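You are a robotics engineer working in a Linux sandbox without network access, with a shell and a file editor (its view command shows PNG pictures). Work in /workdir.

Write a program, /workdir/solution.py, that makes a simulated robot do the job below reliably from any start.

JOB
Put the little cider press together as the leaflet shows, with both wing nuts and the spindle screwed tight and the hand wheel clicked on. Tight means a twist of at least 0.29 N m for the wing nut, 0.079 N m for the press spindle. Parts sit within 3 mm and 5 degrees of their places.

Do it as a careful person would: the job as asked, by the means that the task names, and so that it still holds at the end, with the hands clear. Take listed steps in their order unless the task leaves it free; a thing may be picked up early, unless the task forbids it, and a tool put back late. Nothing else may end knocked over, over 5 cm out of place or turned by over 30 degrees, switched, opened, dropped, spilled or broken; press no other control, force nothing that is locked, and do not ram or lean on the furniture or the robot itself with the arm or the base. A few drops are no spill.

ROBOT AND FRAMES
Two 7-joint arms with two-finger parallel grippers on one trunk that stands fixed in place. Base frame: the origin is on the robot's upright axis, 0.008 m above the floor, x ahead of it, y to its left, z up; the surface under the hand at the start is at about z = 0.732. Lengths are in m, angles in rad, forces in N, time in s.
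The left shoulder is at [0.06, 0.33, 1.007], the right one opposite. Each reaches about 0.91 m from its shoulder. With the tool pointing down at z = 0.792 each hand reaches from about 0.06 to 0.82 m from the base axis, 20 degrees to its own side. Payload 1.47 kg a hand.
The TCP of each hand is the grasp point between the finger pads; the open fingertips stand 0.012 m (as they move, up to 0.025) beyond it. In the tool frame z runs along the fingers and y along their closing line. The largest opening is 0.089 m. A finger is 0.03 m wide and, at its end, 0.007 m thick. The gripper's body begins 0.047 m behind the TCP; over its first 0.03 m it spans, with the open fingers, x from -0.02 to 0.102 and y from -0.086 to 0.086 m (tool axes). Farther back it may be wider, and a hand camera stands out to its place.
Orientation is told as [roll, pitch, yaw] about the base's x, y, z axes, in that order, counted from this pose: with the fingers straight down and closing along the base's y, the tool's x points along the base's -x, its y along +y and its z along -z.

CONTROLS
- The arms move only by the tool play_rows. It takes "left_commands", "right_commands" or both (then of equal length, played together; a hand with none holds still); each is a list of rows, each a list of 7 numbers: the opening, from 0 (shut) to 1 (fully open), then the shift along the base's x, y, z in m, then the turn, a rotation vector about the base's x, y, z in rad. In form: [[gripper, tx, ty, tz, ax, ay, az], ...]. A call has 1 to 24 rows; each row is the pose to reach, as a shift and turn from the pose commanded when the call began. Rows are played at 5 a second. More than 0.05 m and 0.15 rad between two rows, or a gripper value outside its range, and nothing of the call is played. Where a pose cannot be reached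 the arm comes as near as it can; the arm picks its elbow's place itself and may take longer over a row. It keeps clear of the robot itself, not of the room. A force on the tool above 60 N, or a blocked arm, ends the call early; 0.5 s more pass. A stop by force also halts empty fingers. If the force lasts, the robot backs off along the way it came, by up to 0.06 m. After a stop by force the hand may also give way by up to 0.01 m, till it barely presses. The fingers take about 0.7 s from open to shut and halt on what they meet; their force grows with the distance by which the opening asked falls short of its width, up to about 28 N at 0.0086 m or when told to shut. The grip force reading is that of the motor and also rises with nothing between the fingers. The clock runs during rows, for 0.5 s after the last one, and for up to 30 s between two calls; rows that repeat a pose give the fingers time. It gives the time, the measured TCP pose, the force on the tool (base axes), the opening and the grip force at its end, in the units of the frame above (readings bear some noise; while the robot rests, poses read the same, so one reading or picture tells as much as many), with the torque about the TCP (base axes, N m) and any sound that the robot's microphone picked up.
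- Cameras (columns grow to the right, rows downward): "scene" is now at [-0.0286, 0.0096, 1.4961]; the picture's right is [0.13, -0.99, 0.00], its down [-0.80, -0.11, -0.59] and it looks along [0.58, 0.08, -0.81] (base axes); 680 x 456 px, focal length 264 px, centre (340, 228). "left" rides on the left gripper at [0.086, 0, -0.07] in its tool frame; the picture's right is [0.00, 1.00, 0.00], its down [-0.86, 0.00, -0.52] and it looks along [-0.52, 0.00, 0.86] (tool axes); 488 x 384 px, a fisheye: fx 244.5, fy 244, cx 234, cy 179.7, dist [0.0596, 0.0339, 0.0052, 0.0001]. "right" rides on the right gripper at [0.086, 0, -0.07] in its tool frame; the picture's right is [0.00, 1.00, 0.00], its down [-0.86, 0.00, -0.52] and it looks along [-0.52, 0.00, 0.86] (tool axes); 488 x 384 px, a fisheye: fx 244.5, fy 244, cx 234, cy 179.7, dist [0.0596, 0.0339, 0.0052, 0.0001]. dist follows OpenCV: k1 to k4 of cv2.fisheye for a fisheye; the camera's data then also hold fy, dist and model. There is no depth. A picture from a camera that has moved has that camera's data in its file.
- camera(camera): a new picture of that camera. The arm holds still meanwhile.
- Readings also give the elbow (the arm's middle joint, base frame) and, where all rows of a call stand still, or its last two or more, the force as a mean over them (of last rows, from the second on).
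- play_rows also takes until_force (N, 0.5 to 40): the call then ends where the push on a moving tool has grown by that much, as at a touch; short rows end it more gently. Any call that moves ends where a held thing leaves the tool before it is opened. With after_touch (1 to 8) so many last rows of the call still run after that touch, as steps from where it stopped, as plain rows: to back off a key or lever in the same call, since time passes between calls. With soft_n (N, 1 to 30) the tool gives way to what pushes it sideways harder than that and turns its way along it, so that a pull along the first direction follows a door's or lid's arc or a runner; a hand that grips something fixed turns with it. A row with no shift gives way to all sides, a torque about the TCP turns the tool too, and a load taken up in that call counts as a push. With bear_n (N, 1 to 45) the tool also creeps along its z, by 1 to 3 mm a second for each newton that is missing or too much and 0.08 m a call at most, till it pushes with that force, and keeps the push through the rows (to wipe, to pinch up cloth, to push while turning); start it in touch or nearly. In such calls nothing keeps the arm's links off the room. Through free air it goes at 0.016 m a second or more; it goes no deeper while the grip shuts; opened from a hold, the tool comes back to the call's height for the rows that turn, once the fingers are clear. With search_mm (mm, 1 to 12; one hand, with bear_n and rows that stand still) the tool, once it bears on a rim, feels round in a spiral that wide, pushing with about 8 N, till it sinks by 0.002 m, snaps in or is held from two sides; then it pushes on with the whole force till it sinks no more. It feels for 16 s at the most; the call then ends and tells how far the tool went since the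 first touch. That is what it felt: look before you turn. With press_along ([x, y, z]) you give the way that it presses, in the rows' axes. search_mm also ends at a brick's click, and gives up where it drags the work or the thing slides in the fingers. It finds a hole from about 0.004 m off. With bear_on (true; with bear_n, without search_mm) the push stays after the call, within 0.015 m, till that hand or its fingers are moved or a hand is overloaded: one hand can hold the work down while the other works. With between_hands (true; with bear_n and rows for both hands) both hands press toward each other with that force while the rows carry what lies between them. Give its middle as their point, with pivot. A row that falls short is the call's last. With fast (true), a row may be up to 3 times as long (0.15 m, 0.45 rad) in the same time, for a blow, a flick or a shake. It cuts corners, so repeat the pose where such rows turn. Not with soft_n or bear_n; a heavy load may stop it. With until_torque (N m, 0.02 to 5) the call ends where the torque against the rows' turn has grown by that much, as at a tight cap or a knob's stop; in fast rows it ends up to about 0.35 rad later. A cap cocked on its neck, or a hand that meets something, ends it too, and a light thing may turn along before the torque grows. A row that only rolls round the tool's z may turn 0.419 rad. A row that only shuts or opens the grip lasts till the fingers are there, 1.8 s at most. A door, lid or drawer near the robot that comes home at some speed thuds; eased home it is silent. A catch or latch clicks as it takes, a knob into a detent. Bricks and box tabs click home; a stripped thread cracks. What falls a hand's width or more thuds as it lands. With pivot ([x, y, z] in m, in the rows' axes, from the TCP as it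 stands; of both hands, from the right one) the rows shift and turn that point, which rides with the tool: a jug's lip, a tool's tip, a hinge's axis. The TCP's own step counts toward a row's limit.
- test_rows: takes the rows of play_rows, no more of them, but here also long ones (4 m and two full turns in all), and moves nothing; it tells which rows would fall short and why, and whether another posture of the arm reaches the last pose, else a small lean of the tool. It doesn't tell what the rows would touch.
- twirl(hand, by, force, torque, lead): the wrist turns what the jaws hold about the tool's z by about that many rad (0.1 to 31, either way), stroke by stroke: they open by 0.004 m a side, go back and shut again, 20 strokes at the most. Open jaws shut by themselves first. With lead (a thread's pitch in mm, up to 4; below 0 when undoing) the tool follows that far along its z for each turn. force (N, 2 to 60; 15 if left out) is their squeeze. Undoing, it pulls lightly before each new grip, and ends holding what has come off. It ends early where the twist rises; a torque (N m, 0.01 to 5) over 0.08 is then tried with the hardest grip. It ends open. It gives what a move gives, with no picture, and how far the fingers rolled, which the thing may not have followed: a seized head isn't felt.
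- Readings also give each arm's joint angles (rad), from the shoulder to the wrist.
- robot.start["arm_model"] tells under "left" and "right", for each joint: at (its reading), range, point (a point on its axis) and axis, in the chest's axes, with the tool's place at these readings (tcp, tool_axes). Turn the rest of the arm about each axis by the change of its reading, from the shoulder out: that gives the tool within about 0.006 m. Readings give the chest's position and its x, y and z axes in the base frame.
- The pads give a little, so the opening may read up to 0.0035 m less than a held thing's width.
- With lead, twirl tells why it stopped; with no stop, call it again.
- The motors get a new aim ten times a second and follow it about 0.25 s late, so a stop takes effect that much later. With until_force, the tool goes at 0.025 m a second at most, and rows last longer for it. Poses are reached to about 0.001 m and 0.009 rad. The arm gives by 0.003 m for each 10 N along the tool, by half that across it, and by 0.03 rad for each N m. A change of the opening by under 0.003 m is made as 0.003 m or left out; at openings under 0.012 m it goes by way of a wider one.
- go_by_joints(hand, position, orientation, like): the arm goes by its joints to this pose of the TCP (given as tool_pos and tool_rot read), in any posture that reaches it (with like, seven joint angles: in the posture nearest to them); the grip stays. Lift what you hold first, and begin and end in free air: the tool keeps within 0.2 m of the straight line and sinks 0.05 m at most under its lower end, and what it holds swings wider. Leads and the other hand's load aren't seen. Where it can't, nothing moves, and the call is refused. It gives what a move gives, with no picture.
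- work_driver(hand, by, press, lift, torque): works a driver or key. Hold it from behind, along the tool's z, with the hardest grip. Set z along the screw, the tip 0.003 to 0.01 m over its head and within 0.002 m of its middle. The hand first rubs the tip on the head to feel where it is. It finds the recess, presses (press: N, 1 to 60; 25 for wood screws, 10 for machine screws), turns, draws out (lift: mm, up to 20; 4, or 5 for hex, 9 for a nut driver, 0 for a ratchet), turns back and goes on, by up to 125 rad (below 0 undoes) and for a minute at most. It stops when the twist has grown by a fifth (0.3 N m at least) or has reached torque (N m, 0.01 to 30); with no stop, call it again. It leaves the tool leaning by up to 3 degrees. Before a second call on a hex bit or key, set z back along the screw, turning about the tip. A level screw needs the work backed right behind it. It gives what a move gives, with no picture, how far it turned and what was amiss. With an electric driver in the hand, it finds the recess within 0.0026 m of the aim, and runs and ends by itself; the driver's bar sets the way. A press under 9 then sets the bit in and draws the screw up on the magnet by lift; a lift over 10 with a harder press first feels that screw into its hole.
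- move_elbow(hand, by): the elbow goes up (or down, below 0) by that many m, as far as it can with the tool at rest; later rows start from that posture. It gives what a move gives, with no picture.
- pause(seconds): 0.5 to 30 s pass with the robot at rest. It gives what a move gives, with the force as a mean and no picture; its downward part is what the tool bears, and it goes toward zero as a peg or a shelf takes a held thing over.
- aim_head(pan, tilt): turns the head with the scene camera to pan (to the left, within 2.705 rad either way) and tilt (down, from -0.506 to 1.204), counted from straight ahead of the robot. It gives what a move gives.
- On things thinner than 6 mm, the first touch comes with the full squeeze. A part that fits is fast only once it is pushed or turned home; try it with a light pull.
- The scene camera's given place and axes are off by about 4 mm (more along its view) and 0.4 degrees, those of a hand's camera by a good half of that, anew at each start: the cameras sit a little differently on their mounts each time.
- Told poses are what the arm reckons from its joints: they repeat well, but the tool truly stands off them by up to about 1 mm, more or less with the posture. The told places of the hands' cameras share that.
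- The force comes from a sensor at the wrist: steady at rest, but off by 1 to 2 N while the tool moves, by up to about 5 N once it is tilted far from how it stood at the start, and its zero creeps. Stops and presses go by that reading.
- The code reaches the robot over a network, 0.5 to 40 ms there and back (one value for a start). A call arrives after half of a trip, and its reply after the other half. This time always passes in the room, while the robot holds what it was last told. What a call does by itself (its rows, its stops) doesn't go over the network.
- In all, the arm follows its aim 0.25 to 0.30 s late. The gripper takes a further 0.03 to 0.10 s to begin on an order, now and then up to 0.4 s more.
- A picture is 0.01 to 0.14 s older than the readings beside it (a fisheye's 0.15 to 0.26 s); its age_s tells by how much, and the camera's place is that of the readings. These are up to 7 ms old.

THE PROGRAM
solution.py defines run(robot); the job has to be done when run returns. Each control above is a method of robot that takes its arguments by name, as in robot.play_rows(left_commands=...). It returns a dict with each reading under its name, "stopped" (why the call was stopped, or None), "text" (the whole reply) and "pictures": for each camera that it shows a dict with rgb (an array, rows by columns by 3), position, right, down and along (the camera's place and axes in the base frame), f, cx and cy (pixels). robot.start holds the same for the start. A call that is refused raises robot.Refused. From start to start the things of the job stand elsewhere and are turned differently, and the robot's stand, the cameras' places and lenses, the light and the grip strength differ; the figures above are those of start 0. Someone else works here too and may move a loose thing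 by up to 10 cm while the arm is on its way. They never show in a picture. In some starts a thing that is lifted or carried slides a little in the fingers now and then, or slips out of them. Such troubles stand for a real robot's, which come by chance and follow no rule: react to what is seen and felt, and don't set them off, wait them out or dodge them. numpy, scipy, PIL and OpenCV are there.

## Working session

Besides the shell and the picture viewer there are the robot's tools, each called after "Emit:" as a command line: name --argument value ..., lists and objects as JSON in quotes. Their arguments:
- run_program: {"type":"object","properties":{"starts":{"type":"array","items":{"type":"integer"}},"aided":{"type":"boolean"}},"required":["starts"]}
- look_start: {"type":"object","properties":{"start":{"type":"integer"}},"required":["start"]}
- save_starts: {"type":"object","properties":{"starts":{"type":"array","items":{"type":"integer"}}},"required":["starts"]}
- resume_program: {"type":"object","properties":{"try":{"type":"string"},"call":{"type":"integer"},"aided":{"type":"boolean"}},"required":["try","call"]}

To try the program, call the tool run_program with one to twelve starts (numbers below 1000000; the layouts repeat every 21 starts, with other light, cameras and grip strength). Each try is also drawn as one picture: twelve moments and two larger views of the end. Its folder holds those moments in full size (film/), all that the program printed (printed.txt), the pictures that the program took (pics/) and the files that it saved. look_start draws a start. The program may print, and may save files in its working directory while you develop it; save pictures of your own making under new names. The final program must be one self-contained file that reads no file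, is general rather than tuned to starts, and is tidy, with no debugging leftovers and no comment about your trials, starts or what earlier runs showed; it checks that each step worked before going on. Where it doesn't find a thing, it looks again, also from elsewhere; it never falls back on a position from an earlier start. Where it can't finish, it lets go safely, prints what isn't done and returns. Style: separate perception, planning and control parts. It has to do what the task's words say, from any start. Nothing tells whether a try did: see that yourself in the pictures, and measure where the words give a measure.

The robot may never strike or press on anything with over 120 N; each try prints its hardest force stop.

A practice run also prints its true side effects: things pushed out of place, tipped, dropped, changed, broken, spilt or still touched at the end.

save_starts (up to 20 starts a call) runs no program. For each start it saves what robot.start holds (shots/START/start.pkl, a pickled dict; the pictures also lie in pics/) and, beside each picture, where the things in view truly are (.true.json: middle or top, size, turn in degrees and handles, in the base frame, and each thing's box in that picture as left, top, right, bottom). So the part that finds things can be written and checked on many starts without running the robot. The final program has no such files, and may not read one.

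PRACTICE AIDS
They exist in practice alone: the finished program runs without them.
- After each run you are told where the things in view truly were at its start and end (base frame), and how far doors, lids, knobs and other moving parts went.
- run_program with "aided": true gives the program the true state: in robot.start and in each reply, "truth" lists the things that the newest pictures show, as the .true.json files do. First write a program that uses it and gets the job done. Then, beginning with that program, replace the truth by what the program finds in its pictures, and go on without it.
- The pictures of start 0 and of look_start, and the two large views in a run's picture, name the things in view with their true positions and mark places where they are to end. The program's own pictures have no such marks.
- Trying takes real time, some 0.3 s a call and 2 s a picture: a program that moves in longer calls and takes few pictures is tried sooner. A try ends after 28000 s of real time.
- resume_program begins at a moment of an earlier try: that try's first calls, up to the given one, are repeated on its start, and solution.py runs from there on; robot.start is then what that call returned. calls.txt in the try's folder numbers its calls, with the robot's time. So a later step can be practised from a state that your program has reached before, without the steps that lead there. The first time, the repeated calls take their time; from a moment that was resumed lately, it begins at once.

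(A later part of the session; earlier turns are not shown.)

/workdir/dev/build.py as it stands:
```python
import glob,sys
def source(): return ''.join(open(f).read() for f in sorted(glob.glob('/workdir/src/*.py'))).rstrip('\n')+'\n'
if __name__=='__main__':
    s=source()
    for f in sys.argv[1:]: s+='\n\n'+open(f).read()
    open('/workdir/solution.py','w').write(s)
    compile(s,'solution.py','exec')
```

```bash
cd /workdir && cat dev/lib.py; cat tmp/v.py tmp/t6.py tmp/t7.py; ls tmp | head -100; ls runs | tail -30
```

```text
import sys,pickle,glob,os,json,time; sys.path.insert(0,'/workdir/dev')
import build
open('/workdir/tmp/sol_mod.py','w').write(build.source()); sys.path.insert(0,'/workdir/tmp')
from sol_mod import *
from rect import tile
np.set_printoptions(precision=2,suppress=True,linewidth=170)
def rpy_pose(p,r): return pose(p,Rotation.from_euler('xyz',r).as_matrix()@np.diag([-1.,1,-1]))
NOM=pose((0.086,0,-0.07),np.array([[0,1,0],[-.8566,0,-.516],[-.516,0,.8566]]).T)
def load(f,corr=np.eye(4),opening=None):
    d=pickle.load(open(f,'rb')); r=d.get('read',{}); tool=None; op=None; h=None
    if d.get('model')=='fisheye':
        if 'left_tool_pos' in r:
            h='left' if norm(d['position']-np.array(r['left_tool_pos']))<.13 and abs(norm(d['position']-np.array(r['left_tool_pos']))-.111)<abs(norm(d['position']-np.array(r['right_tool_pos']))-.111) else 'right'
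            tool=rpy_pose(r[h+'_tool_pos'],r[h+'_tool_rot']); op=r[h+'_grip_width']
        else:
            tool=View(d).frame@inverse(NOM); op=0.0888
    v=View(d,corr,tool,op if opening is None else opening); v.d=d; v.hand=h; return v
def draw(v,shape,frame,sc=3,pad=12,gam=.65,box=None,extra=()):
    P=shape.seen_from(carry(inverse(frame),v.eye)); ok=~shape.hides(P,carry(inverse(frame),v.eye)); W=carry(frame,P); ok&=v.shows(W)
    uv=v.project(W[ok])
    H,Wd=v.rgb.shape[:2]
    if box is None: box=[int(max(0,uv[:,0].min()-pad)),int(max(0,uv[:,1].min()-pad)),int(min(Wd,uv[:,0].max()+pad)),int(min(H,uv[:,1].max()+pad))] if len(uv) else [0,0,Wd,H]
    im=(255*(v.d['rgb'][box[1]:box[3],box[0]:box[2],::-1]/255.)**gam).astype(np.uint8)
    if sc>20: sc=sc/max(im.shape[:2])
    im=cv2.resize(im,None,fx=sc,fy=sc,interpolation=cv2.INTER_CUBIC)
    for p in (uv-box[:2]+.5)*sc-.5: cv2.circle(im,(int(round(p[0]*8)),int(round(p[1]*8))),7,(0,255,0),-1,cv2.LINE_AA,3)
    return im
def bundle(views,model,x0,sig,reaches=(6,4,3,2,2,1.5,1.5),hand=True):
    """model(x)-> (shape, [frame per view], [camera correction per view]); same sample count for all x"""
    x=np.array(x0,float); sig=np.array(sig,float); free=np.nonzero(sig>0)[0]
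    def pts(x):
        sh,fr,co=model(x); out=[]
        for i,(v,f,c) in enumerate(zip(views,fr,co)):
            s=sh[i] if isinstance(sh,list) else sh
            cf=v.frame@c; e=carry(inverse(f),cf[:3,3]); P=s.seen_from(e); out.append((s,f,cf,e,P,v.project(carry(f,P),cf)))
        return out
    for reach in reaches:
        base=pts(x); obs=[]
        for v,(s,f,cf,e,P,uv) in zip(views,base):
            old=v.frame; v.frame=cf; W=carry(f,P); ok=~s.hides(P,e)
            t=v.tool
            if not hand: v.tool=None
            ok&=v.shows(W); v.tool=t
            obs.append((ok,*v.edges_near(W[ok],s.tangents[ok]@f[:3,:3].T,reach)) if ok.any() else (ok,np.zeros((0,2)),np.zeros((0,2)),np.zeros(0))); v.frame=old
        def res(b): return np.concatenate([np.sum((o[1]-bb[5][o[0]])*o[2],1) for o,bb in zip(obs,b)])
        r=res(base); w=np.concatenate([o[3] for o in obs]); J=np.zeros((len(r),len(free)))
        for k,j in enumerate(free):
            y=x.copy(); y[j]+=1e-5; J[:,k]=(r-res(pts(y)))/1e-5
        d=np.zeros(len(free))
        for it in range(6):
            e=r-J@d; ww=w/(1+(e/max(.4,reach/5))**2)*.5
            H=J.T@(J*ww[:,None])+np.diag(1/sig[free]**2); d=np.linalg.solve(H,J.T@(ww*r)-(x-x0)[free]/sig[free]**2)
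        x[free]+=d
    e=r-J@d; sd=np.zeros(len(x)); sd[free]=np.sqrt(np.diag(np.linalg.inv(H)))
    return x,sd,(np.mean(w*(abs(e)<1)),np.sqrt(np.average(np.minimum(e*e,1),weights=w)))
def tw(x): return nudged(np.eye(4),np.asarray(x))
def truth(v,name): return [t for t in v.d['truth'] if t['name']==name]
def true_pan(v):
    t=truth(v,'press pan')[0]; a=np.radians(t['yaw']); return flat(np.array([*t['centre'][:2],t['foot_top_z'][0]])+0.0115*bearing(a+PI/2),a)

def mount_fix(vs):
    m=np.mean([inverse(u.tool)@u.frame for u in vs],0); m=pose(m[:3,3],Rotation.from_matrix(m[:3,:3]).as_matrix())
    for v in vs: v.tool=v.frame@inverse(m)
_C={}
def corr(st,hn):
    f='/workdir/tmp/corr.pkl'
    if not _C and os.path.exists(f): _C.update(pickle.load(open(f,'rb')))
    if (st,hn) not in _C:
        vs=[load(f'/workdir/runs/007_start{st}/{hn}{n}.pkl') for n in range(6)]; mount_fix(vs)
        _C[st,hn]=calibrate(vs[2:],true_pan(vs[0]))[0]; pickle.dump(_C,open(f,'wb'))
    return _C[st,hn]
def sv(st,n): return load(f'/workdir/runs/007_start{st}/{n}.pkl',corr(st,n[0]) if n!='scene' else np.eye(4))
def rays(v,uv):
    from cam import Cam
    c=Cam(v.d); c.p=v.eye; c.R=v.frame[:3,:3]; return c
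def lv(f):
    d=pickle.load(open(f,'rb')); v=View(d['picture'],d['correction'],d['tool'],d['opening']); v.d=d['picture']; return v
def true_rack(v):
    s=truth(v,'oak stave'); P=np.array([t['centre'] for t in s]); assert len(P)==12
    c=P.mean(0); u=np.linalg.svd(P[:,:2]-c[:2])[2][0]; return flat([c[0],c[1],c[2]-.06],heading(u))
def state(path):
    s=pickle.load(open('/workdir/runs/'+path,'rb')); L=Layout(); L.table,L.pan=s['layout'][:2]
    mk=lambda n,f: Thing(KINDS[n],f,RACK if n=='rack' else None)
    L.mounted=[mk(*t[:2]) for t in s['layout'][2]]; L.things=[mk(*t[:2]) for t in s['layout'][3]]
    return L,{h:Kinematics(s['start'],h) for h in ('left','right')},s
import sys; sys.path.insert(0,'/workdir/dev')
from lib import *
SH={k:v.shape for k,v in KINDS.items()}
def fits(run):
    f=open(f'/workdir/runs/{run}/fits.pk','rb'); out=[]
    while True:
        try: out.append(pickle.load(f))
        except EOFError: return out
if __name__=='__main__':
    ims=[]
    for a in sys.argv[1:]:
        run,tag,*rest=a.split(':'); v=lv(f'/workdir/runs/{run}/{tag}.pkl'); fs=[f for f in fits(run) if tag in f[1]]
        if rest and rest[0]=='full' or not fs: ims.append(cv2.resize((255*(v.d['rgb'][...,::-1]/255.)**.65).astype(np.uint8),None,fx=1,fy=1)); continue
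        f=fs[0]; name=f[2] or rest[0]; fr=v.tool@f[4] if f[0]=='fit_held' else f[4]
        ims.append(draw(v,SH[name],fr,420,int(rest[1]) if len(rest)>1 else 25))
    tile(ims,3,'/workdir/tmp/a.png')
import sys; sys.path.insert(0,'/workdir/tmp'); sys.path.insert(0,'/workdir/dev')
from v import *
def tr(run,tag):
    d=pickle.load(open(f'/workdir/runs/{run}/{tag}.pkl','rb')); T=d['truth']
    t=[t for t in T if t['name']=='press pan'][0]; a=np.radians(t['yaw']); P=flat(np.array([*t['centre'][:2],t['foot_top_z'][0]])+0.0115*bearing(a+PI/2),a)
    print(run,tag,'pan',P[:3,3]*1000,t['yaw'])
    for t in T:
        c=carry(inverse(P),t['centre'])
        if norm(c[:2])<.12 and t['name']!='press pan': print('   ',t['name'],'r %.1f ang %.1f z %.1f'%(norm(c[:2])*1000,np.degrees(heading(c)),c[2]*1000),np.array(t['size'])*1000,(np.array(t['foot_top_z'])-P[2,3])*1000,{k:v for k,v in t.items() if k not in('name','centre','size','foot_top_z','yaw','box','boxes')})
if __name__=='__main__':
    for a in sys.argv[1:]: tr(*a.split(':'))
import sys; sys.path.insert(0,'/workdir/tmp'); sys.path.insert(0,'/workdir/dev')
from v import *
import re
for run in sys.argv[1:]:
    run=run.split('/')[-1]
    steps=[(int(m[1]),m[2]) for m in re.finditer(r'== #(\d+) (.*?) t=',open(f'/workdir/runs/{run}/printed.txt').read())]
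    last={}; out=[]
    for f in sorted(glob.glob(f'/workdir/runs/{run}/v*.pkl')):
        T=pickle.load(open(f,'rb'))['truth']; n=int(f[-9:-5])
        t=[t for t in T or [] if t['name']=='press pan']
        if not t: continue
        t=t[0]; a=np.radians(t['yaw']); P=flat(np.array([*t['centre'][:2],t['foot_top_z'][0]])+0.0115*bearing(a+PI/2),a)
        lab=[(i,l) for i,(c,l) in enumerate(steps) if c<n][-1]
        for t in T:
            c=carry(inverse(P),t['centre'])
            if t['name']=='oak stave' and norm(c[:2])<.08 and c[2]<.086:
                k=round((np.degrees(heading(c))-15)/30)%12; st=t['tilt']>=2
                if st!=last.get(k,(False,))[0]: out.append(f"[{f[-9:-4]} step{lab[0]}{lab[1].split()[-1]} slot{k}{'' if k in last else '*'} r{norm(c[:2])*1000:.1f} t{t['tilt']}]")
                last[k]=(st,norm(c[:2])*1000,t['tilt'])
    print(run,*out,'END',[(k,round(v[1],1),v[2]) for k,v in last.items() if v[0]])
a.png
b.png
corr.pkl
found.pkl
m0.png
m1.png
pan_bundle.pkl
sol_mod.py
src_025
src_ctx1
t1.py
t2.py
t3.py
t4.py
t5.py
t6.py
t7.py
t8.py
t9.py
v.py
x1.py
x2.py
x3.py
x30.py
x31.py
x4.py
x5.py
018_start3
019_start2
020_start1
020_start2
020_start4
021_start0
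021_start1
021_start5
022_start0
022_start1
023_start0
023_start1
024_start1
025_start23
025_start24
025_start25
025_start26
025_start27
025_start28
025_start29
025_start30
025_start31
025_start32
025_start33
025_start34
026_start26
027_start26
028_start0
029_start26
030_start0
```

```bash
cd /workdir && cat tmp/x30.py tmp/x31.py; tail -40 runs/029_start26/printed.txt | cut -c1-400; cat runs/030_start0/printed.txt | cut -c1-300 | head -40
```

```text
def run(robot):
    job=restore(robot,'runs/025_start26/state0381.pk')
    c=Arm.call
    def call(self,control,**a):
        r=c(self,control,**a)
        if control=='play_rows':
            t,y=tilt_and_yaw(self.pose)
            print('#%d'%_count[0],len(a[self.side+'_commands']),'p',self.pose[:3,3]*1000,'yaw %.0f'%np.degrees(y),'tilt',np.degrees(t[:2]),'F',self.force,'T',(self.torque*100).round(),'w %.1f'%(self.opening*1000),'j',(np.array(self._reading('joint angles'))*100).round().astype(int))
        return r
    Arm.call=call
    try: job.screw_tight()
    except Trouble as e: print(e)
    print('.'*1500)
def J(h): return (np.array(h._reading('joint angles'))*100).round().astype(int)
def run(robot):
    if robot.start['time']>1: return fork(robot)
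    job=Job(robot); job.survey(); L=job.layout; h=job.hands['left']
    thing=min(L.named('stave'),key=lambda t:t.position[0])
    h,plan=job.plan(thing,lambda s:[L.pan@p for p in STAVE_SEATS[2].places],.016); h.pick(thing,plan.grasp)
    h.travel(tool_pose((.42,.08,1.15),PI)); r=job.hands['right']
    c=carry(h.pose@thing.frame,Z*.02)
    sight = carry(turn(Y, -0.42), Z * .17) + (0.086, 0, -0.07)
    for yaw,lean in ((PI+1.1,1.5),(PI+.8,1.4),(PI+1.1,1.2)):
        g=tool_pose(c,yaw,lean)@pose(-sight)
        if r.can_reach(g): r.travel(g,FULL_OPENING); break
    for y in (0,.8,1.6):
        h.travel(tool_pose((.42,.08,1.15),PI+y)); print(r.look().tag)
    r.park()
    for p,y in (((.33,.56,1.1),PI+2),((.4,.1,1.1),PI-2.6),((.6,.1,1.1),PI),((.33,.5,1.1),PI+2.6),((.6,.4,1.1),PI)):
        h.travel(tool_pose(p,y)); P=h.pose; nom=h.kinematics.postures([P])[0][0]; t=h.readings['time']
        print('at',J(h),'nom',(nom*100).round(),h._reading('elbow'))
        if p[0]==.6 and p[1]==.1:
            h.call('move_elbow',hand='left',by=.3); print(' elbow',J(h),h._reading('elbow'),h.readings['time']-t,difference(P,h.pose)*1000)
        if p[0]!=.6 and p[1]!=.5 or p[1]==.4:
            rep=h.call('go_by_joints',hand='left',position=h._reading('tool_pos'),orientation=h._reading('tool_rot'),like=list(map(float,nom)))
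            print(' gbj',J(h),h._reading('elbow'),h.readings['time']-t,difference(P,h.pose)*1000,h.opening)
    print('.'*1500)
def fork(robot):
    job=restore(robot,'runs/025_start26/state0381.pk')
    def st(h,tag): print(tag,'yaw %.1f'%np.degrees(tilt_and_yaw(h.pose)[1]),'F',h.force,'T',(h.torque*100).round(),'w %.1f'%(h.opening*1000),'t',h.readings['time'])
    def screw(self,part,tool):
        self.grip(.07); self.lower(tool,4); self.settle_at(tool)
        for i in range(20):
            self.grip(.024)
            r=self.twist(min(PI,self.roll_left),0,until_torque=.15); st(self,'S%d %s'%(i,bool(r['stopped'])))
            if r['stopped']:
                def curve(step,n,end):
                    for k in range(n):
                        self.play([nudged(self.pose,np.array([0,0,0,0,0,step]))]*3); print('%.1f:%.0f/%.0f'%(np.degrees(tilt_and_yaw(self.pose)[1]),self.torque[2]*100,self.opening*1000),end=' ')
                        if self.torque[2]>end: break
                    print()
                def see():
                    self.grip(.07); self.settle_at(raised(self.pose,tool[2,3]+.04-self.pose[2,3])); f=fit_screw([self.look()],NUT,pose((*tool[:2,3],job.layout.table+BEAM_TOP)))
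                    return heading(f.frame[:3,0])
                for dz,dy in ((.0115,0),(0,PI/2)):
                    for step,n,end in ((-.015,40,.55),(.015,30,9)):
                        y=see()+dy; y=wrap(y+1.9,PI)-1.9; g=tool_pose(tool[:3,3]+Z*dz,y)
                        self.play(straight(self.pose,raised(g,.03))); self.lower(g,4); self.settle_at(g); self.grip(0); st(self,'grip'); curve(step,n,end)
                return see()
            self.grip(.07); self.wind_back(tool[:3,3])
    Hand.screw_tight=screw
    try: job.screw_tight()
    except Trouble as e: print(e)
    print('.'*1500)
   fit_screw  v0003r sup 0.45 n 159 at [576.6 -63.1 940.2] d [-0.2 -0.2 -0.4] [-0.2  0.1 -0.3]
   #6 lower 4N left -0.0 dxy [0.8 0.3] F [0.3 0.1 0.3]
S0 False yaw 156.8 F [ 0.  -0.4 -0.3] T [-2.  2.  1.] w 24.8 t 800.9
S1 False yaw 156.8 F [-0.2  0.5  0. ] T [ 3. -1.  0.] w 23.7 t 811.8
S2 False yaw 156.8 F [ 0.1  0.3 -0.6] T [3. 4. 2.] w 23.9 t 822.6
S3 False yaw 156.6 F [-0.1  0.5  0. ] T [2. 0. 1.] w 24.4 t 834.0
S4 False yaw 156.9 F [-0.3  0.6 -0.8] T [ 4. -2.  1.] w 23.9 t 844.9
S5 False yaw 156.8 F [ 0.3  1.3 -0.6] T [ 1. -1.  2.] w 23.7 t 855.8
S6 False yaw 156.7 F [ 0.  -0.2 -0.1] T [ 6. -1.  1.] w 23.7 t 866.6
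S7 False yaw 156.7 F [ 0.3  0.3 -0.7] T [4. 2. 1.] w 23.9 t 877.5
S8 False yaw 156.6 F [-0.2  0.3 -0.3] T [ 8. -2.  2.] w 24.4 t 888.5
S9 False yaw 156.8 F [ 0.1 -0.4 -0.3] T [6. 0. 2.] w 24.4 t 899.4
S10 False yaw 156.8 F [-0.1 -0.2 -0.4] T [ 4. -1. -1.] w 23.9 t 910.5
S11 False yaw 156.7 F [ 0.   0.5 -0.7] T [ 5. -3.  1.] w 23.9 t 921.4
S12 True yaw -62.7 F [-0.2 -0.1 -0.4] T [ 3. -3. -1.] w 23.7 t 929.1
   fit_screw  v0064r sup 0.65 n 134 at [577.  -62.8 931.6] d [ 0.3  0.3 -0.7] [  0.    0.2 144.5]
   #66 lower 4N left 0.3 dxy [-0.1  0.1] F [-0.1 -0.4  0. ]
   #67 shut 3.9 F [-0.4  1.8  0. ] tilt 0
grip yaw -35.6 F [-0.4  1.8  0. ] T [  2. -14. -10.] w 3.9 t 940.7
-35.8:21/4 -36.6:27/4 -37.5:32/4 -38.5:32/4 -39.1:33/4 -39.9:34/4 -40.8:36/4 -41.6:40/4 -42.3:47/4 -43.1:40/4 -44.1:51/4 -44.8:53/4 -45.7:54/4 -46.6:46/4 -47.2:47/4 -48.3:51/4 -48.9:47/4 -49.9:57/4 
   fit_screw  v0090r sup 0.55 n 150 at [577.  -63.  932.3] d [ 0.4  0.1 -0. ] [ -0.1  -0.  131.2]
   #92 lower 4N left -0.7 dxy [ 0.1 -0.5] F [ 0.1 -0.2  0. ]
   #96 shut 3.9 F [ 3.1  0.4 -0.4] tilt 0
grip yaw -49.1 F [ 3.1  0.4 -0.4] T [40. 22. -2.] w 3.9 t 976.0
-48.7:-13/4 -48.2:-48/4 -47.4:-36/4 -46.5:-45/4 -45.7:-39/4 -44.6:-47/4 -43.7:-27/4 -42.7:-36/4 -41.8:-18/4 -41.1:-32/4 -39.9:-34/4 -39.3:-21/4 -38.4:-26/4 -37.4:-33/4 -36.8:-16/4 -35.5:-16/4 -34.8:-11/4 -34.1:-13/4 -33.1:-25/4 -32.4:-17/4 -31.4:-13/4 -30.5:-13/4 -29.7:-15/4 -28.7:-13/4 -27.8:-12/4 -26.8:-13/4 -25.7:-6/4 -25.4:-11/4 -24.3:-8/4 -23.3:-10/4 
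   fit_screw  v0131r sup 0.54 n 150 at [576.5 -62.9 932. ] d [-0.1  0.2 -0.3] [ -0.1   0.3 156.7]
   #133 lower 4N left -0.7 dxy [-0.1  0.3] F [ 0.  -0.4 -0.1]
   #136 shut 45.5 F [ 0.1 -0.4  0.1] tilt 0
grip yaw -113.3 F [ 0.1 -0.4  0.1] T [ 5.  1. -2.] w 45.5 t 1027.0
-113.9:1/46 -114.8:2/46 -115.7:11/46 -116.6:5/46 -117.5:2/46 -118.4:15/46 -118.8:19/46 -119.7:22/46 -120.5:4/46 -121.5:25/46 -122.3:24/46 -123.0:15/46 -123.8:26/46 -124.7:31/46 -125.7:34/46 -126.3:18/46 -127.4:23/46 -128.2:40/46 -128.9:24/46 -130.0:30/46 -130.6:39/46 -131.6:31/46 -132.2:43/46 -133.0:37/46 -133.9:40/46 -134.8:31/46 -135.7:38/46 -136.6:30/46 -137.5:32/46 -138.5:36/46 -139.1:21/46 -1
   fit_screw  v0180r sup 0.71 n 145 at [576.4 -63.1 931.8] d [-0.2  0.1 -0.6] [ -0.4   0.2 133.3]
   #182 lower 4N left -0.0 dxy [ 0.2 -0.6] F [ 0.1 -0.7  0. ]
   #184 shut 45.5 F [ 0.4 -0.5  0.3] tilt 0
grip yaw -136.4 F [ 0.4 -0.5  0.3] T [ 1.  3. -3.] w 45.5 t 1085.0
-136.3:-18/46 -135.4:-42/46 -134.9:-44/46 -134.0:-39/46 -133.0:-35/46 -132.1:-41/46 -131.0:-31/46 -130.4:-34/46 -129.3:-29/46 -128.5:-23/46 -127.6:-34/46 -126.9:-27/46 -125.6:-19/46 -125.0:-21/46 -124.2:-19/46 -123.3:-21/46 -122.5:-22/46 -121.4:-14/46 -120.7:-22/46 -119.7:-17/46 -118.9:-16/46 -118.1:-9/46 -117.2:-11/46 -116.2:-14/46 -115.4:-11/46 -114.5:-9/46 -113.7:-10/46 -112.7:-7/46 -111.9:-7/4
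   fit_screw  v0217r sup 0.71 n 138 at [576.7 -63.1 931.6] d [ 0.1 -0.  -0.7] [ -0.1   0.2 157.5]
   fit_screw  v0218r sup 0.72 n 139 at [576.6 -63.1 931.5] d [-0.1 -0.  -0.9] [ -0.    0.2 157.5]
................................................................................................................................................................................................................................................................................................................................................................................................................
   calibrate [ 0.7 -0.1  1.5 -0.9  0.  -2.5] 0.86
   calibrate [ 1.4  1.7 -1.1 -1.   0.4 -0.8] 0.75
   find_pan  sup 0.65 n 2281 at [581.4 101.8 730.3]
   search rack sup 0.59 n 3794 at [669.7 451.3 730. ] scores [0.95, 0.76, 0.73]
   search board sup 0.58 n 660 at [ 662.8 -206.9  731.7] scores [1.26, 0.7, 0.52]
   search hoop sup 0.81 n 417 at [327.4 345.3 731. ] scores [1.66, 0.35, 0.34]
   search ram sup 0.74 n 697 at [ 634.3 -100.3  730.9] scores [1.42, 0.62, 0.51]
   search plate sup 0.65 n 274 at [440.1 568.4 730.7] scores [1.28, 0.51, 0.36]
   search beam sup 0.64 n 375 at [ 382.4 -213.5  730.6] scores [1.44, 0.94, 0.71]
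   search wheel sup 0.66 n 731 at [ 713.7 -364.7  731.3] scores [1.45, 0.5, 0.42]
   search spindle sup 0.44 n 520 at [431.5 -91.  746.9] scores [1.03, 0.62, 0.5]
   search nut sup 0.67 n 440 at [ 744.4 -230.6  741.6] scores [1.39, 1.09, 0.51]
   search nut sup 0.52 n 424 at [ 608.2 -208.5  750.9] scores [1.09, 0.53, 0.51]
   fit_resting stave v0022l sup 0.70 n 79 at [632.8 348.7 739.9] d [ 0.4 -0.5 -0.1] [0. 0. 0.]
   #25 lower 5N left -0.1 dxy [ 0.3 -0.2] F [-0.3 -0.1 -0.3]
   #26 shut 9.9 F [-0.8  0.4 -0.3] tilt 6
v0031r
v0033r
v0035r
at [-44 -42 -20 206  -8 150 138] nom [-70. -41.   0. 206.  -0. 149. 130.] [-0.01, 0.3079, 1.2959]
 gbj [-70 -41   0 206   0 149 130] [0.008, 0.2862, 1.2972] 1.0 [-0.3 -0.2 -0.4 -2.2  0.1  0. ] 0.0099
at [  56  -22    2  189    1  148 -201] nom [  59.  -22.    0.  189.    0.  147. -200.] [0.048, 0.336, 1.304]
 gbj [  56  -22    2  189    1  148 -201] [0.048, 0.336, 1.304] 0.8000000000000114 [-0.1  0.1  0.   0.   0.   0. ] 0.0099
at [ 47  44 -10 107   4 163  38] nom [ 41.  44.   0. 107.  -0. 163.  40.] [0.217, 0.256, 1.2491]
 elbow [ 47  44 -10 107   4 163  38] [0.217, 0.256, 1.2491] 0.8000000000000114 [ 0.  0.  0.  0. -0. -2.]
at [ -2 -58 -37 214 -20 155 227] nom [-56. -53.   0. 215.  -0. 152. 205.] [-0.0611, 0.346, 1.2791]
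at [ 28  29 -52 133  14 156 -22] nom [-13.  26.   0. 133.  -0. 155. -13.] [0.1898, 0.319, 1.275]
 gbj [-12  26  -1 133   0 156 -13] [0.1862, 0.346, 1.2758] 1.3000000000000114 [ 0.3  0.2 -0.1 -0.   4.   0. ] 0.0099
............................................................................................................................................................................................................................................................................................................
```

```bash
cd /workdir && ls runs/025_start30; sed -n 1,60p runs/025_start30/printed.txt | cut -c1-200
```

```text
calls.txt
film
film.png
fits.pk
pics
printed.txt
solution.py
state0000.pk
state0020.pk
state0051.pk
state0075.pk
state0092.pk
state0109.pk
state0126.pk
state0144.pk
state0164.pk
state0184.pk
state0202.pk
state0220.pk
state0238.pk
state0257.pk
state0276.pk
state0294.pk
state0315.pk
state0338.pk
state0362.pk
state0387.pk
state0467.pk
state0486.pk
state0505.pk
state0524.pk
state0543.pk
v0006r.pkl
v0008r.pkl
v0010r.pkl
v0012r.pkl
v0016l.pkl
v0018l.pkl
v0020l.pkl
v0029r.pkl
v0032r.pkl
v0034r.pkl
v0037r.pkl
v0042l.pkl
v0045l.pkl
v0048l.pkl
v0051l.pkl
v0053l.pkl
v0055l.pkl
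v0059l.pkl
v0068l.pkl
v0075l.pkl
v0077l.pkl
v0087l.pkl
v0092l.pkl
v0095l.pkl
v0103l.pkl
v0109l.pkl
v0112l.pkl
v0120l.pkl
v0126l.pkl
v0129l.pkl
v0138l.pkl
v0144l.pkl
v0148l.pkl
v0157l.pkl
v0164l.pkl
v0168l.pkl
v0177l.pkl
v0184l.pkl
v0187l.pkl
v0195l.pkl
v0202l.pkl
v0205l.pkl
v0213l.pkl
v0220l.pkl
v0223l.pkl
v0231l.pkl
v0238l.pkl
v0241l.pkl
v0250l.pkl
v0257l.pkl
v0260l.pkl
v0270l.pkl
v0276l.pkl
v0279l.pkl
v0287l.pkl
v0294l.pkl
v0297l.pkl
v0299l.pkl
v0303l.pkl
v0310l.pkl
v0315l.pkl
v0319r.pkl
v0321r.pkl
v0324r.pkl
v0330r.pkl
v0338r.pkl
v0341r.pkl
v0343r.pkl
v0347r.pkl
v0354r.pkl
v0362r.pkl
v0366r.pkl
v0370r.pkl
v0374r.pkl
v0380r.pkl
v0387r.pkl
v0389r.pkl
v0469r.pkl
v0472r.pkl
v0474r.pkl
v0476r.pkl
v0478r.pkl
v0482l.pkl
v0484l.pkl
v0486l.pkl
v0488l.pkl
v0491r.pkl
v0493r.pkl
v0495r.pkl
v0497r.pkl
v0501l.pkl
v0503l.pkl
v0505l.pkl
v0507l.pkl
v0510r.pkl
v0512r.pkl
v0514r.pkl
v0516r.pkl
v0520l.pkl
v0522l.pkl
v0524l.pkl
v0526l.pkl
v0529r.pkl
v0531r.pkl
v0533r.pkl
v0535r.pkl
v0539l.pkl
v0541l.pkl
v0543l.pkl
v0545l.pkl
== #0 looking the table over t=0 real=0
   calibrate [ 0.2 -0.4  1.2  0.2  0.  -0.2] 0.69
   calibrate [-0.5 -1.2  4.1 -0.1 -0.1 -0.5] 0.83
   find_pan  sup 0.67 n 2431 at [617.1  49.1 729.9]
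   search rack sup 0.68 n 3940 at [699.5 373.6 730.2] scores [1.1, 0.86, 0.85]
   search board sup 0.51 n 632 at [ 696.  -286.7  731. ] scores [1.17, 0.71, 0.54]
   search hoop sup 0.81 n 728 at [468.1 293.1 731.5] scores [1.74, 0.35, 0.33]
   search ram sup 0.63 n 790 at [ 643.2 -147.7  730.2] scores [1.34, 0.76, 0.44]
   search plate sup 0.66 n 138 at [360.1 476.2 730.1] scores [1.35, 0.56, 0.29]
   search beam sup 0.54 n 774 at [ 484.2 -264.5  730.4] scores [1.23, 0.71, 0.66]
   search wheel sup 0.39 n 743 at [ 636.8 -290.8  733.8] scores [1.18, 0.49, 0.37]
   search spindle sup 0.39 n 521 at [ 774.5 -431.2  746.8] scores [0.98, 0.55, 0.51]
   search nut sup 0.58 n 424 at [ 788.2 -126.2  740.3] scores [1.25, 1.24, 0.59]
   search nut sup 0.57 n 435 at [ 832.8 -259.9  739.5] scores [1.24, 0.59, 0.42]
== #20 drawing the pan near t=48 real=188
   fit_pose  v0029r v0032r v0034r v0037r sup 0.57 n 2797 at [519.4  21.1 732.1] d [-3.5 -7.5  2.2] [ 0.   0.  -2.6]
   calibrate [ 0.7 -0.2 -0.3  0.2 -4.1  1.3] 0.68
   fit_pose  v0029r v0032r v0034r v0037r sup 0.64 n 2797 at [519.4  21.1 732.1] d [-0.   0.1 -0. ] [ 0.   0.  -0.2]
   fit_pose  v0042l v0045l v0048l v0051l sup 0.67 n 2739 at [519.7  20.5 731.8] d [ 0.3 -0.7 -0.3] [ 0.   0.  -0.2]
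   calibrate [-0.5  0.1 -0.1  1.4  3.7 -1.1] 0.75
   fit_pose  v0042l v0045l v0048l v0051l sup 0.76 n 2739 at [519.8  20.4 731.6] d [ 0.1 -0.1 -0.2] [0.  0.  0.1]
== #51 mounting the plate t=163 real=260
   fit_closely plate v0053l v0055l sup 0.69 n 271 at [361.5 475.7 732.8] d [ 1.5 -0.6  2.7] [0. 0. 0.]
   fit_resting plate v0059l sup 0.70 n 115 at [361.8 475.6 733. ] d [ 0.3 -0.1  0.2] [0. 0. 0.]
   #61 lower 5N left 0.7 dxy [-0.   0.2] F [-0.1  0.2 -0.3]
   #62 shut 15.9 F [ 0.   0.2 -0.3] tilt 14
   fit_held  v0068l sup 0.71 n 83 at [-10.7  -0.2  32.7] d [-0.1 -0.3 -1. ] [ 0.1 -0.2  0.2]
   fit_press  v0068l sup 0.72 n 394 at [519.5  20.5 732. ] d [-0.2  0.1  0.3] [0. 0. 0.]
   #72 lower 5N left 1.8 dxy [ 0.1 -0.5] F [ 0.2 -0.2  0.5]
   fit_seated  v0075l sup 0.72 n 115 at [520.1  20.2 764.3] d [0.4 0.3 0.6] [-0.2  0.6 -0. ]
== #75 mounting the stave t=206 real=294
   fit_resting stave v0077l sup 0.76 n 79 at [671.3 310.6 740.2] d [ 0.9 -0.5 -0. ] [0.  0.  0.2]
   #81 lower 5N left 0.2 dxy [-0.1  0.1] F [ 0.   0.  -0.3]
   #82 shut 9.9 F [ 0.1  0.1 -0.2] tilt 11
   fit_held  v0087l sup 0.76 n 58 at [-18.6  -0.1 103.2] d [-1.  -0.1 -0.6] [ 0.  -0.8 -0. ]
   fit_press  v0087l sup 0.74 n 566 at [519.3  20.6 732.1] d [-0.2  0.1  0.1] [0.  0.  0.1]
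   #89 lower 5N left -1.4 dxy [-0.2 -0.1] F [-0.1 -0.2  0.1]
   fit_seated  v0092l sup 0.73 n 95 at [499.6  83.6 760.4] d [ 0.3  0.2 -0.2] [-0.   0.4 -0. ]
== #92 mounting the stave t=235 real=318
   fit_resting stave v0095l sup 0.71 n 62 at [671.1 352.7 740.3] d [-0.1 -0.4  0.1] [ 0.   0.  -0.1]
   #97 lower 5N left 0.1 dxy [-0.3  0.2] F [-0.2  0.   0. ]
   #98 shut 9.9 F [-0.1  0.  -0.1] tilt 6
   fit_held  v0103l sup 0.68 n 54 at [  1.1   0.1 101.5] d [-0.5 -0.2 -2. ] [ 0.   0.3 -0.1]
   fit_press  v0103l sup 0.73 n 557 at [519.9  20.8 732.1] d [0.5 0.2 0. ] [ 0.  0. -0.]
   #106 lower 5N left 0.4 dxy [-0.4 -0.1] F [-0.6  0.3  0. ]
   fit_seated  v0109l sup 0.77 n 101 at [534.3  85.1 761.6] d [ 0.5 -0.3 -0.9] [ 0.1  0.5 -0.4]
== #109 mounting the stave t=264 real=344
   fit_resting stave v0112l sup 0.71 n 80 at [670.7 268.7 740.2] d [ 0.9 -0.5 -0. ] [0.  0.  0.1]
   #114 lower 5N left -0.4 dxy [-0.8  0.1] F [ 0.   0.1 -0.1]
   #115 shut 9.9 F [ 0.   0.  -0.1] tilt 11
   fit_held  v0120l sup 0.68 n 58 at [-18.    0.3 102.6] d [-0.8  0.  -0.6] [ 0.  -0.8  0. ]
   fit_press  v0120l sup 0.67 n 760 at [519.6  20.4 731.7] d [-0.2 -0.4 -0.5] [ 0.  0. -0.]
   #123 lower 5N left -1.0 dxy [-0.2 -0.3] F [ 0.1  0.2 -0.3]
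   fit_seated  v0126l sup 0.77 n 97 at [505.4 -44.3 761. ] d [ 0.5 -0.2  0.3] [ 0.   0.5 -0. ]
== #126 mounting the stave t=292 real=368
   fit_resting stave v0129l sup 0.75 n 79 at [672.8 394.3 740.2] d [ 1.  -0.8 -0. ] [0.  0.  0.1]
   #131 lower 5N left -0.2 dxy [-0.2  0.2] F [-0.1  0.2 -0.2]
   #132 shut 9.9 F [-0.1  0.2 -0.3] tilt 6
   fit_held  v0138l sup 0.56 n 80 at [  1.1  -0.  102.6] d [ 2.  -0.6 -0.7] [ 0.1  0.7 -0.4]
   fit_press  v0138l sup 0.62 n 889 at [519.3  20.5 731.6] d [-0.3  0.1 -0.1] [ 0.   0.  -0.1]
```

View /workdir/runs/025_start26/film.png

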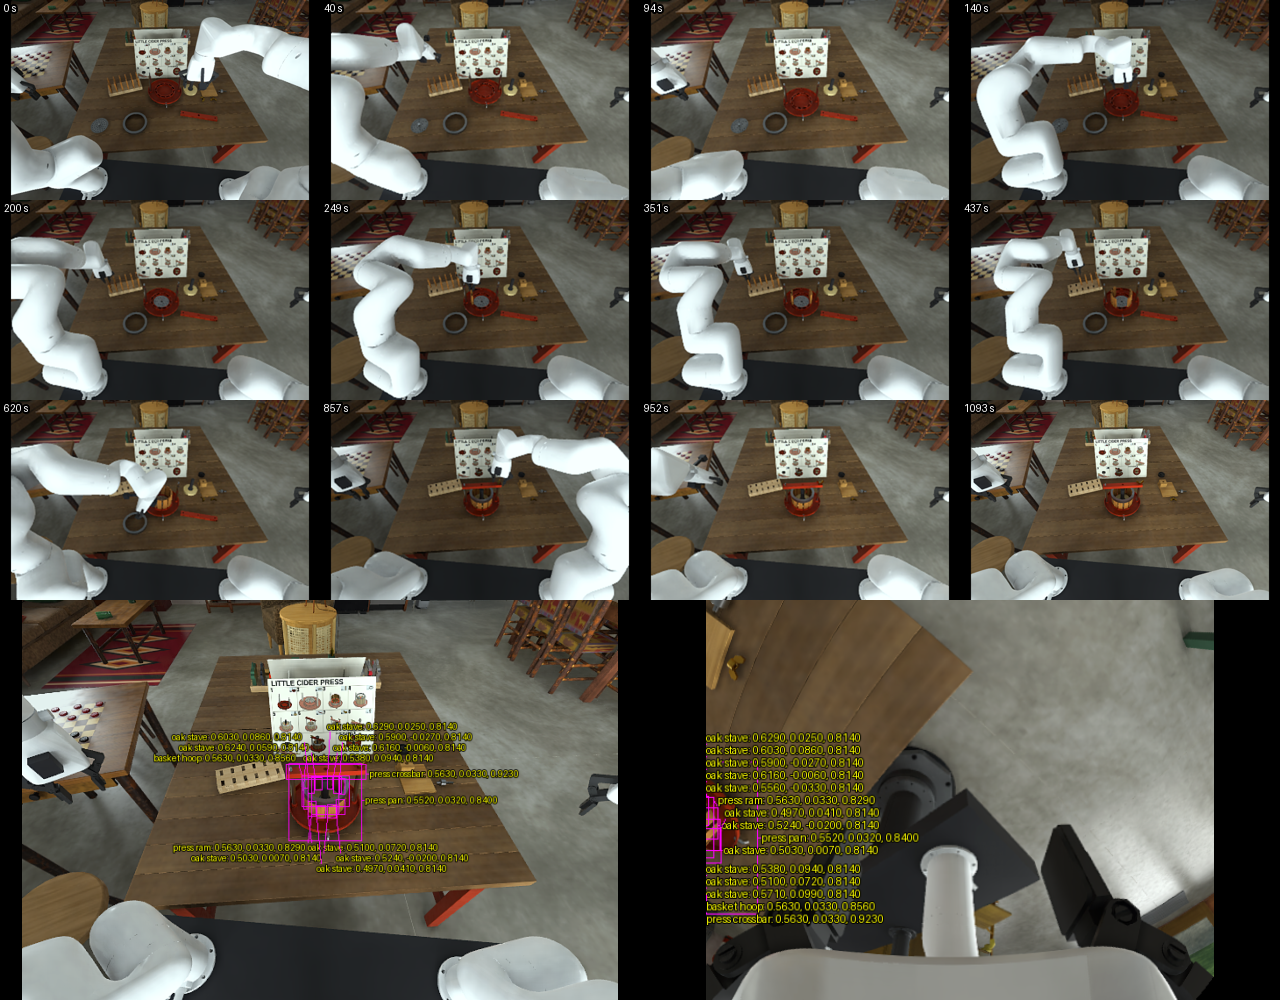

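```bash
cd /workdir && for r in runs/025_start*; do echo $r $(grep -c Trouble $r/printed.txt) $(grep -E "Not done|put together" $r/printed.txt | cut -c1-100); done; grep -h Trouble runs/025_start*/printed.txt | cut -c1-90 | sort | uniq -c | sort -rn
```

```text
runs/025_start23 6 Not done: mounting the nut; screwing the nut tight; mounting the spindle; screwing the spindle tight
runs/025_start24 6 Not done: mounting the nut; screwing the nut tight; mounting the spindle; screwing the spindle tight
runs/025_start25 2 The cider press is put together.
runs/025_start26 6 Not done: screwing the nut tight; mounting the nut; mounting the spindle; screwing the spindle tight
runs/025_start27 6 Not done: mounting the nut; screwing the nut tight; mounting the spindle; screwing the spindle tight
runs/025_start28 7 Not done: mounting the nut; screwing the nut tight; mounting the spindle; screwing the spindle tight
runs/025_start29 7 Not done: mounting the nut; screwing the nut tight; mounting the spindle; screwing the spindle tight
runs/025_start30 6 Not done: screwing the nut tight; mounting the nut; mounting the spindle; screwing the spindle tight
runs/025_start31 1 The cider press is put together.
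runs/025_start32 3 The cider press is put together.
runs/025_start33 6 Not done: mounting the nut; screwing the nut tight; mounting the spindle; screwing the spindle tight
runs/025_start34 7 Not done: mounting the stave; mounting the hoop; mounting the ram; mounting the beam; mounting the n
     28 Trouble: the nut cannot be taken.
     10 Trouble: the nut is not where it was.
      6 Trouble: the fingers did not get hold of the nut.
      5 Trouble: the stave is not to be found.
      5 Trouble: the right arm falls short.
      4 Trouble: the stave does not sit in its place.
      2 Trouble: the plate is not where it was.
      1 Trouble: the wheel does not sit in its place.
      1 Trouble: the nut does not sit in its place.
      1 Trouble: the hoop does not sit in its place.
```

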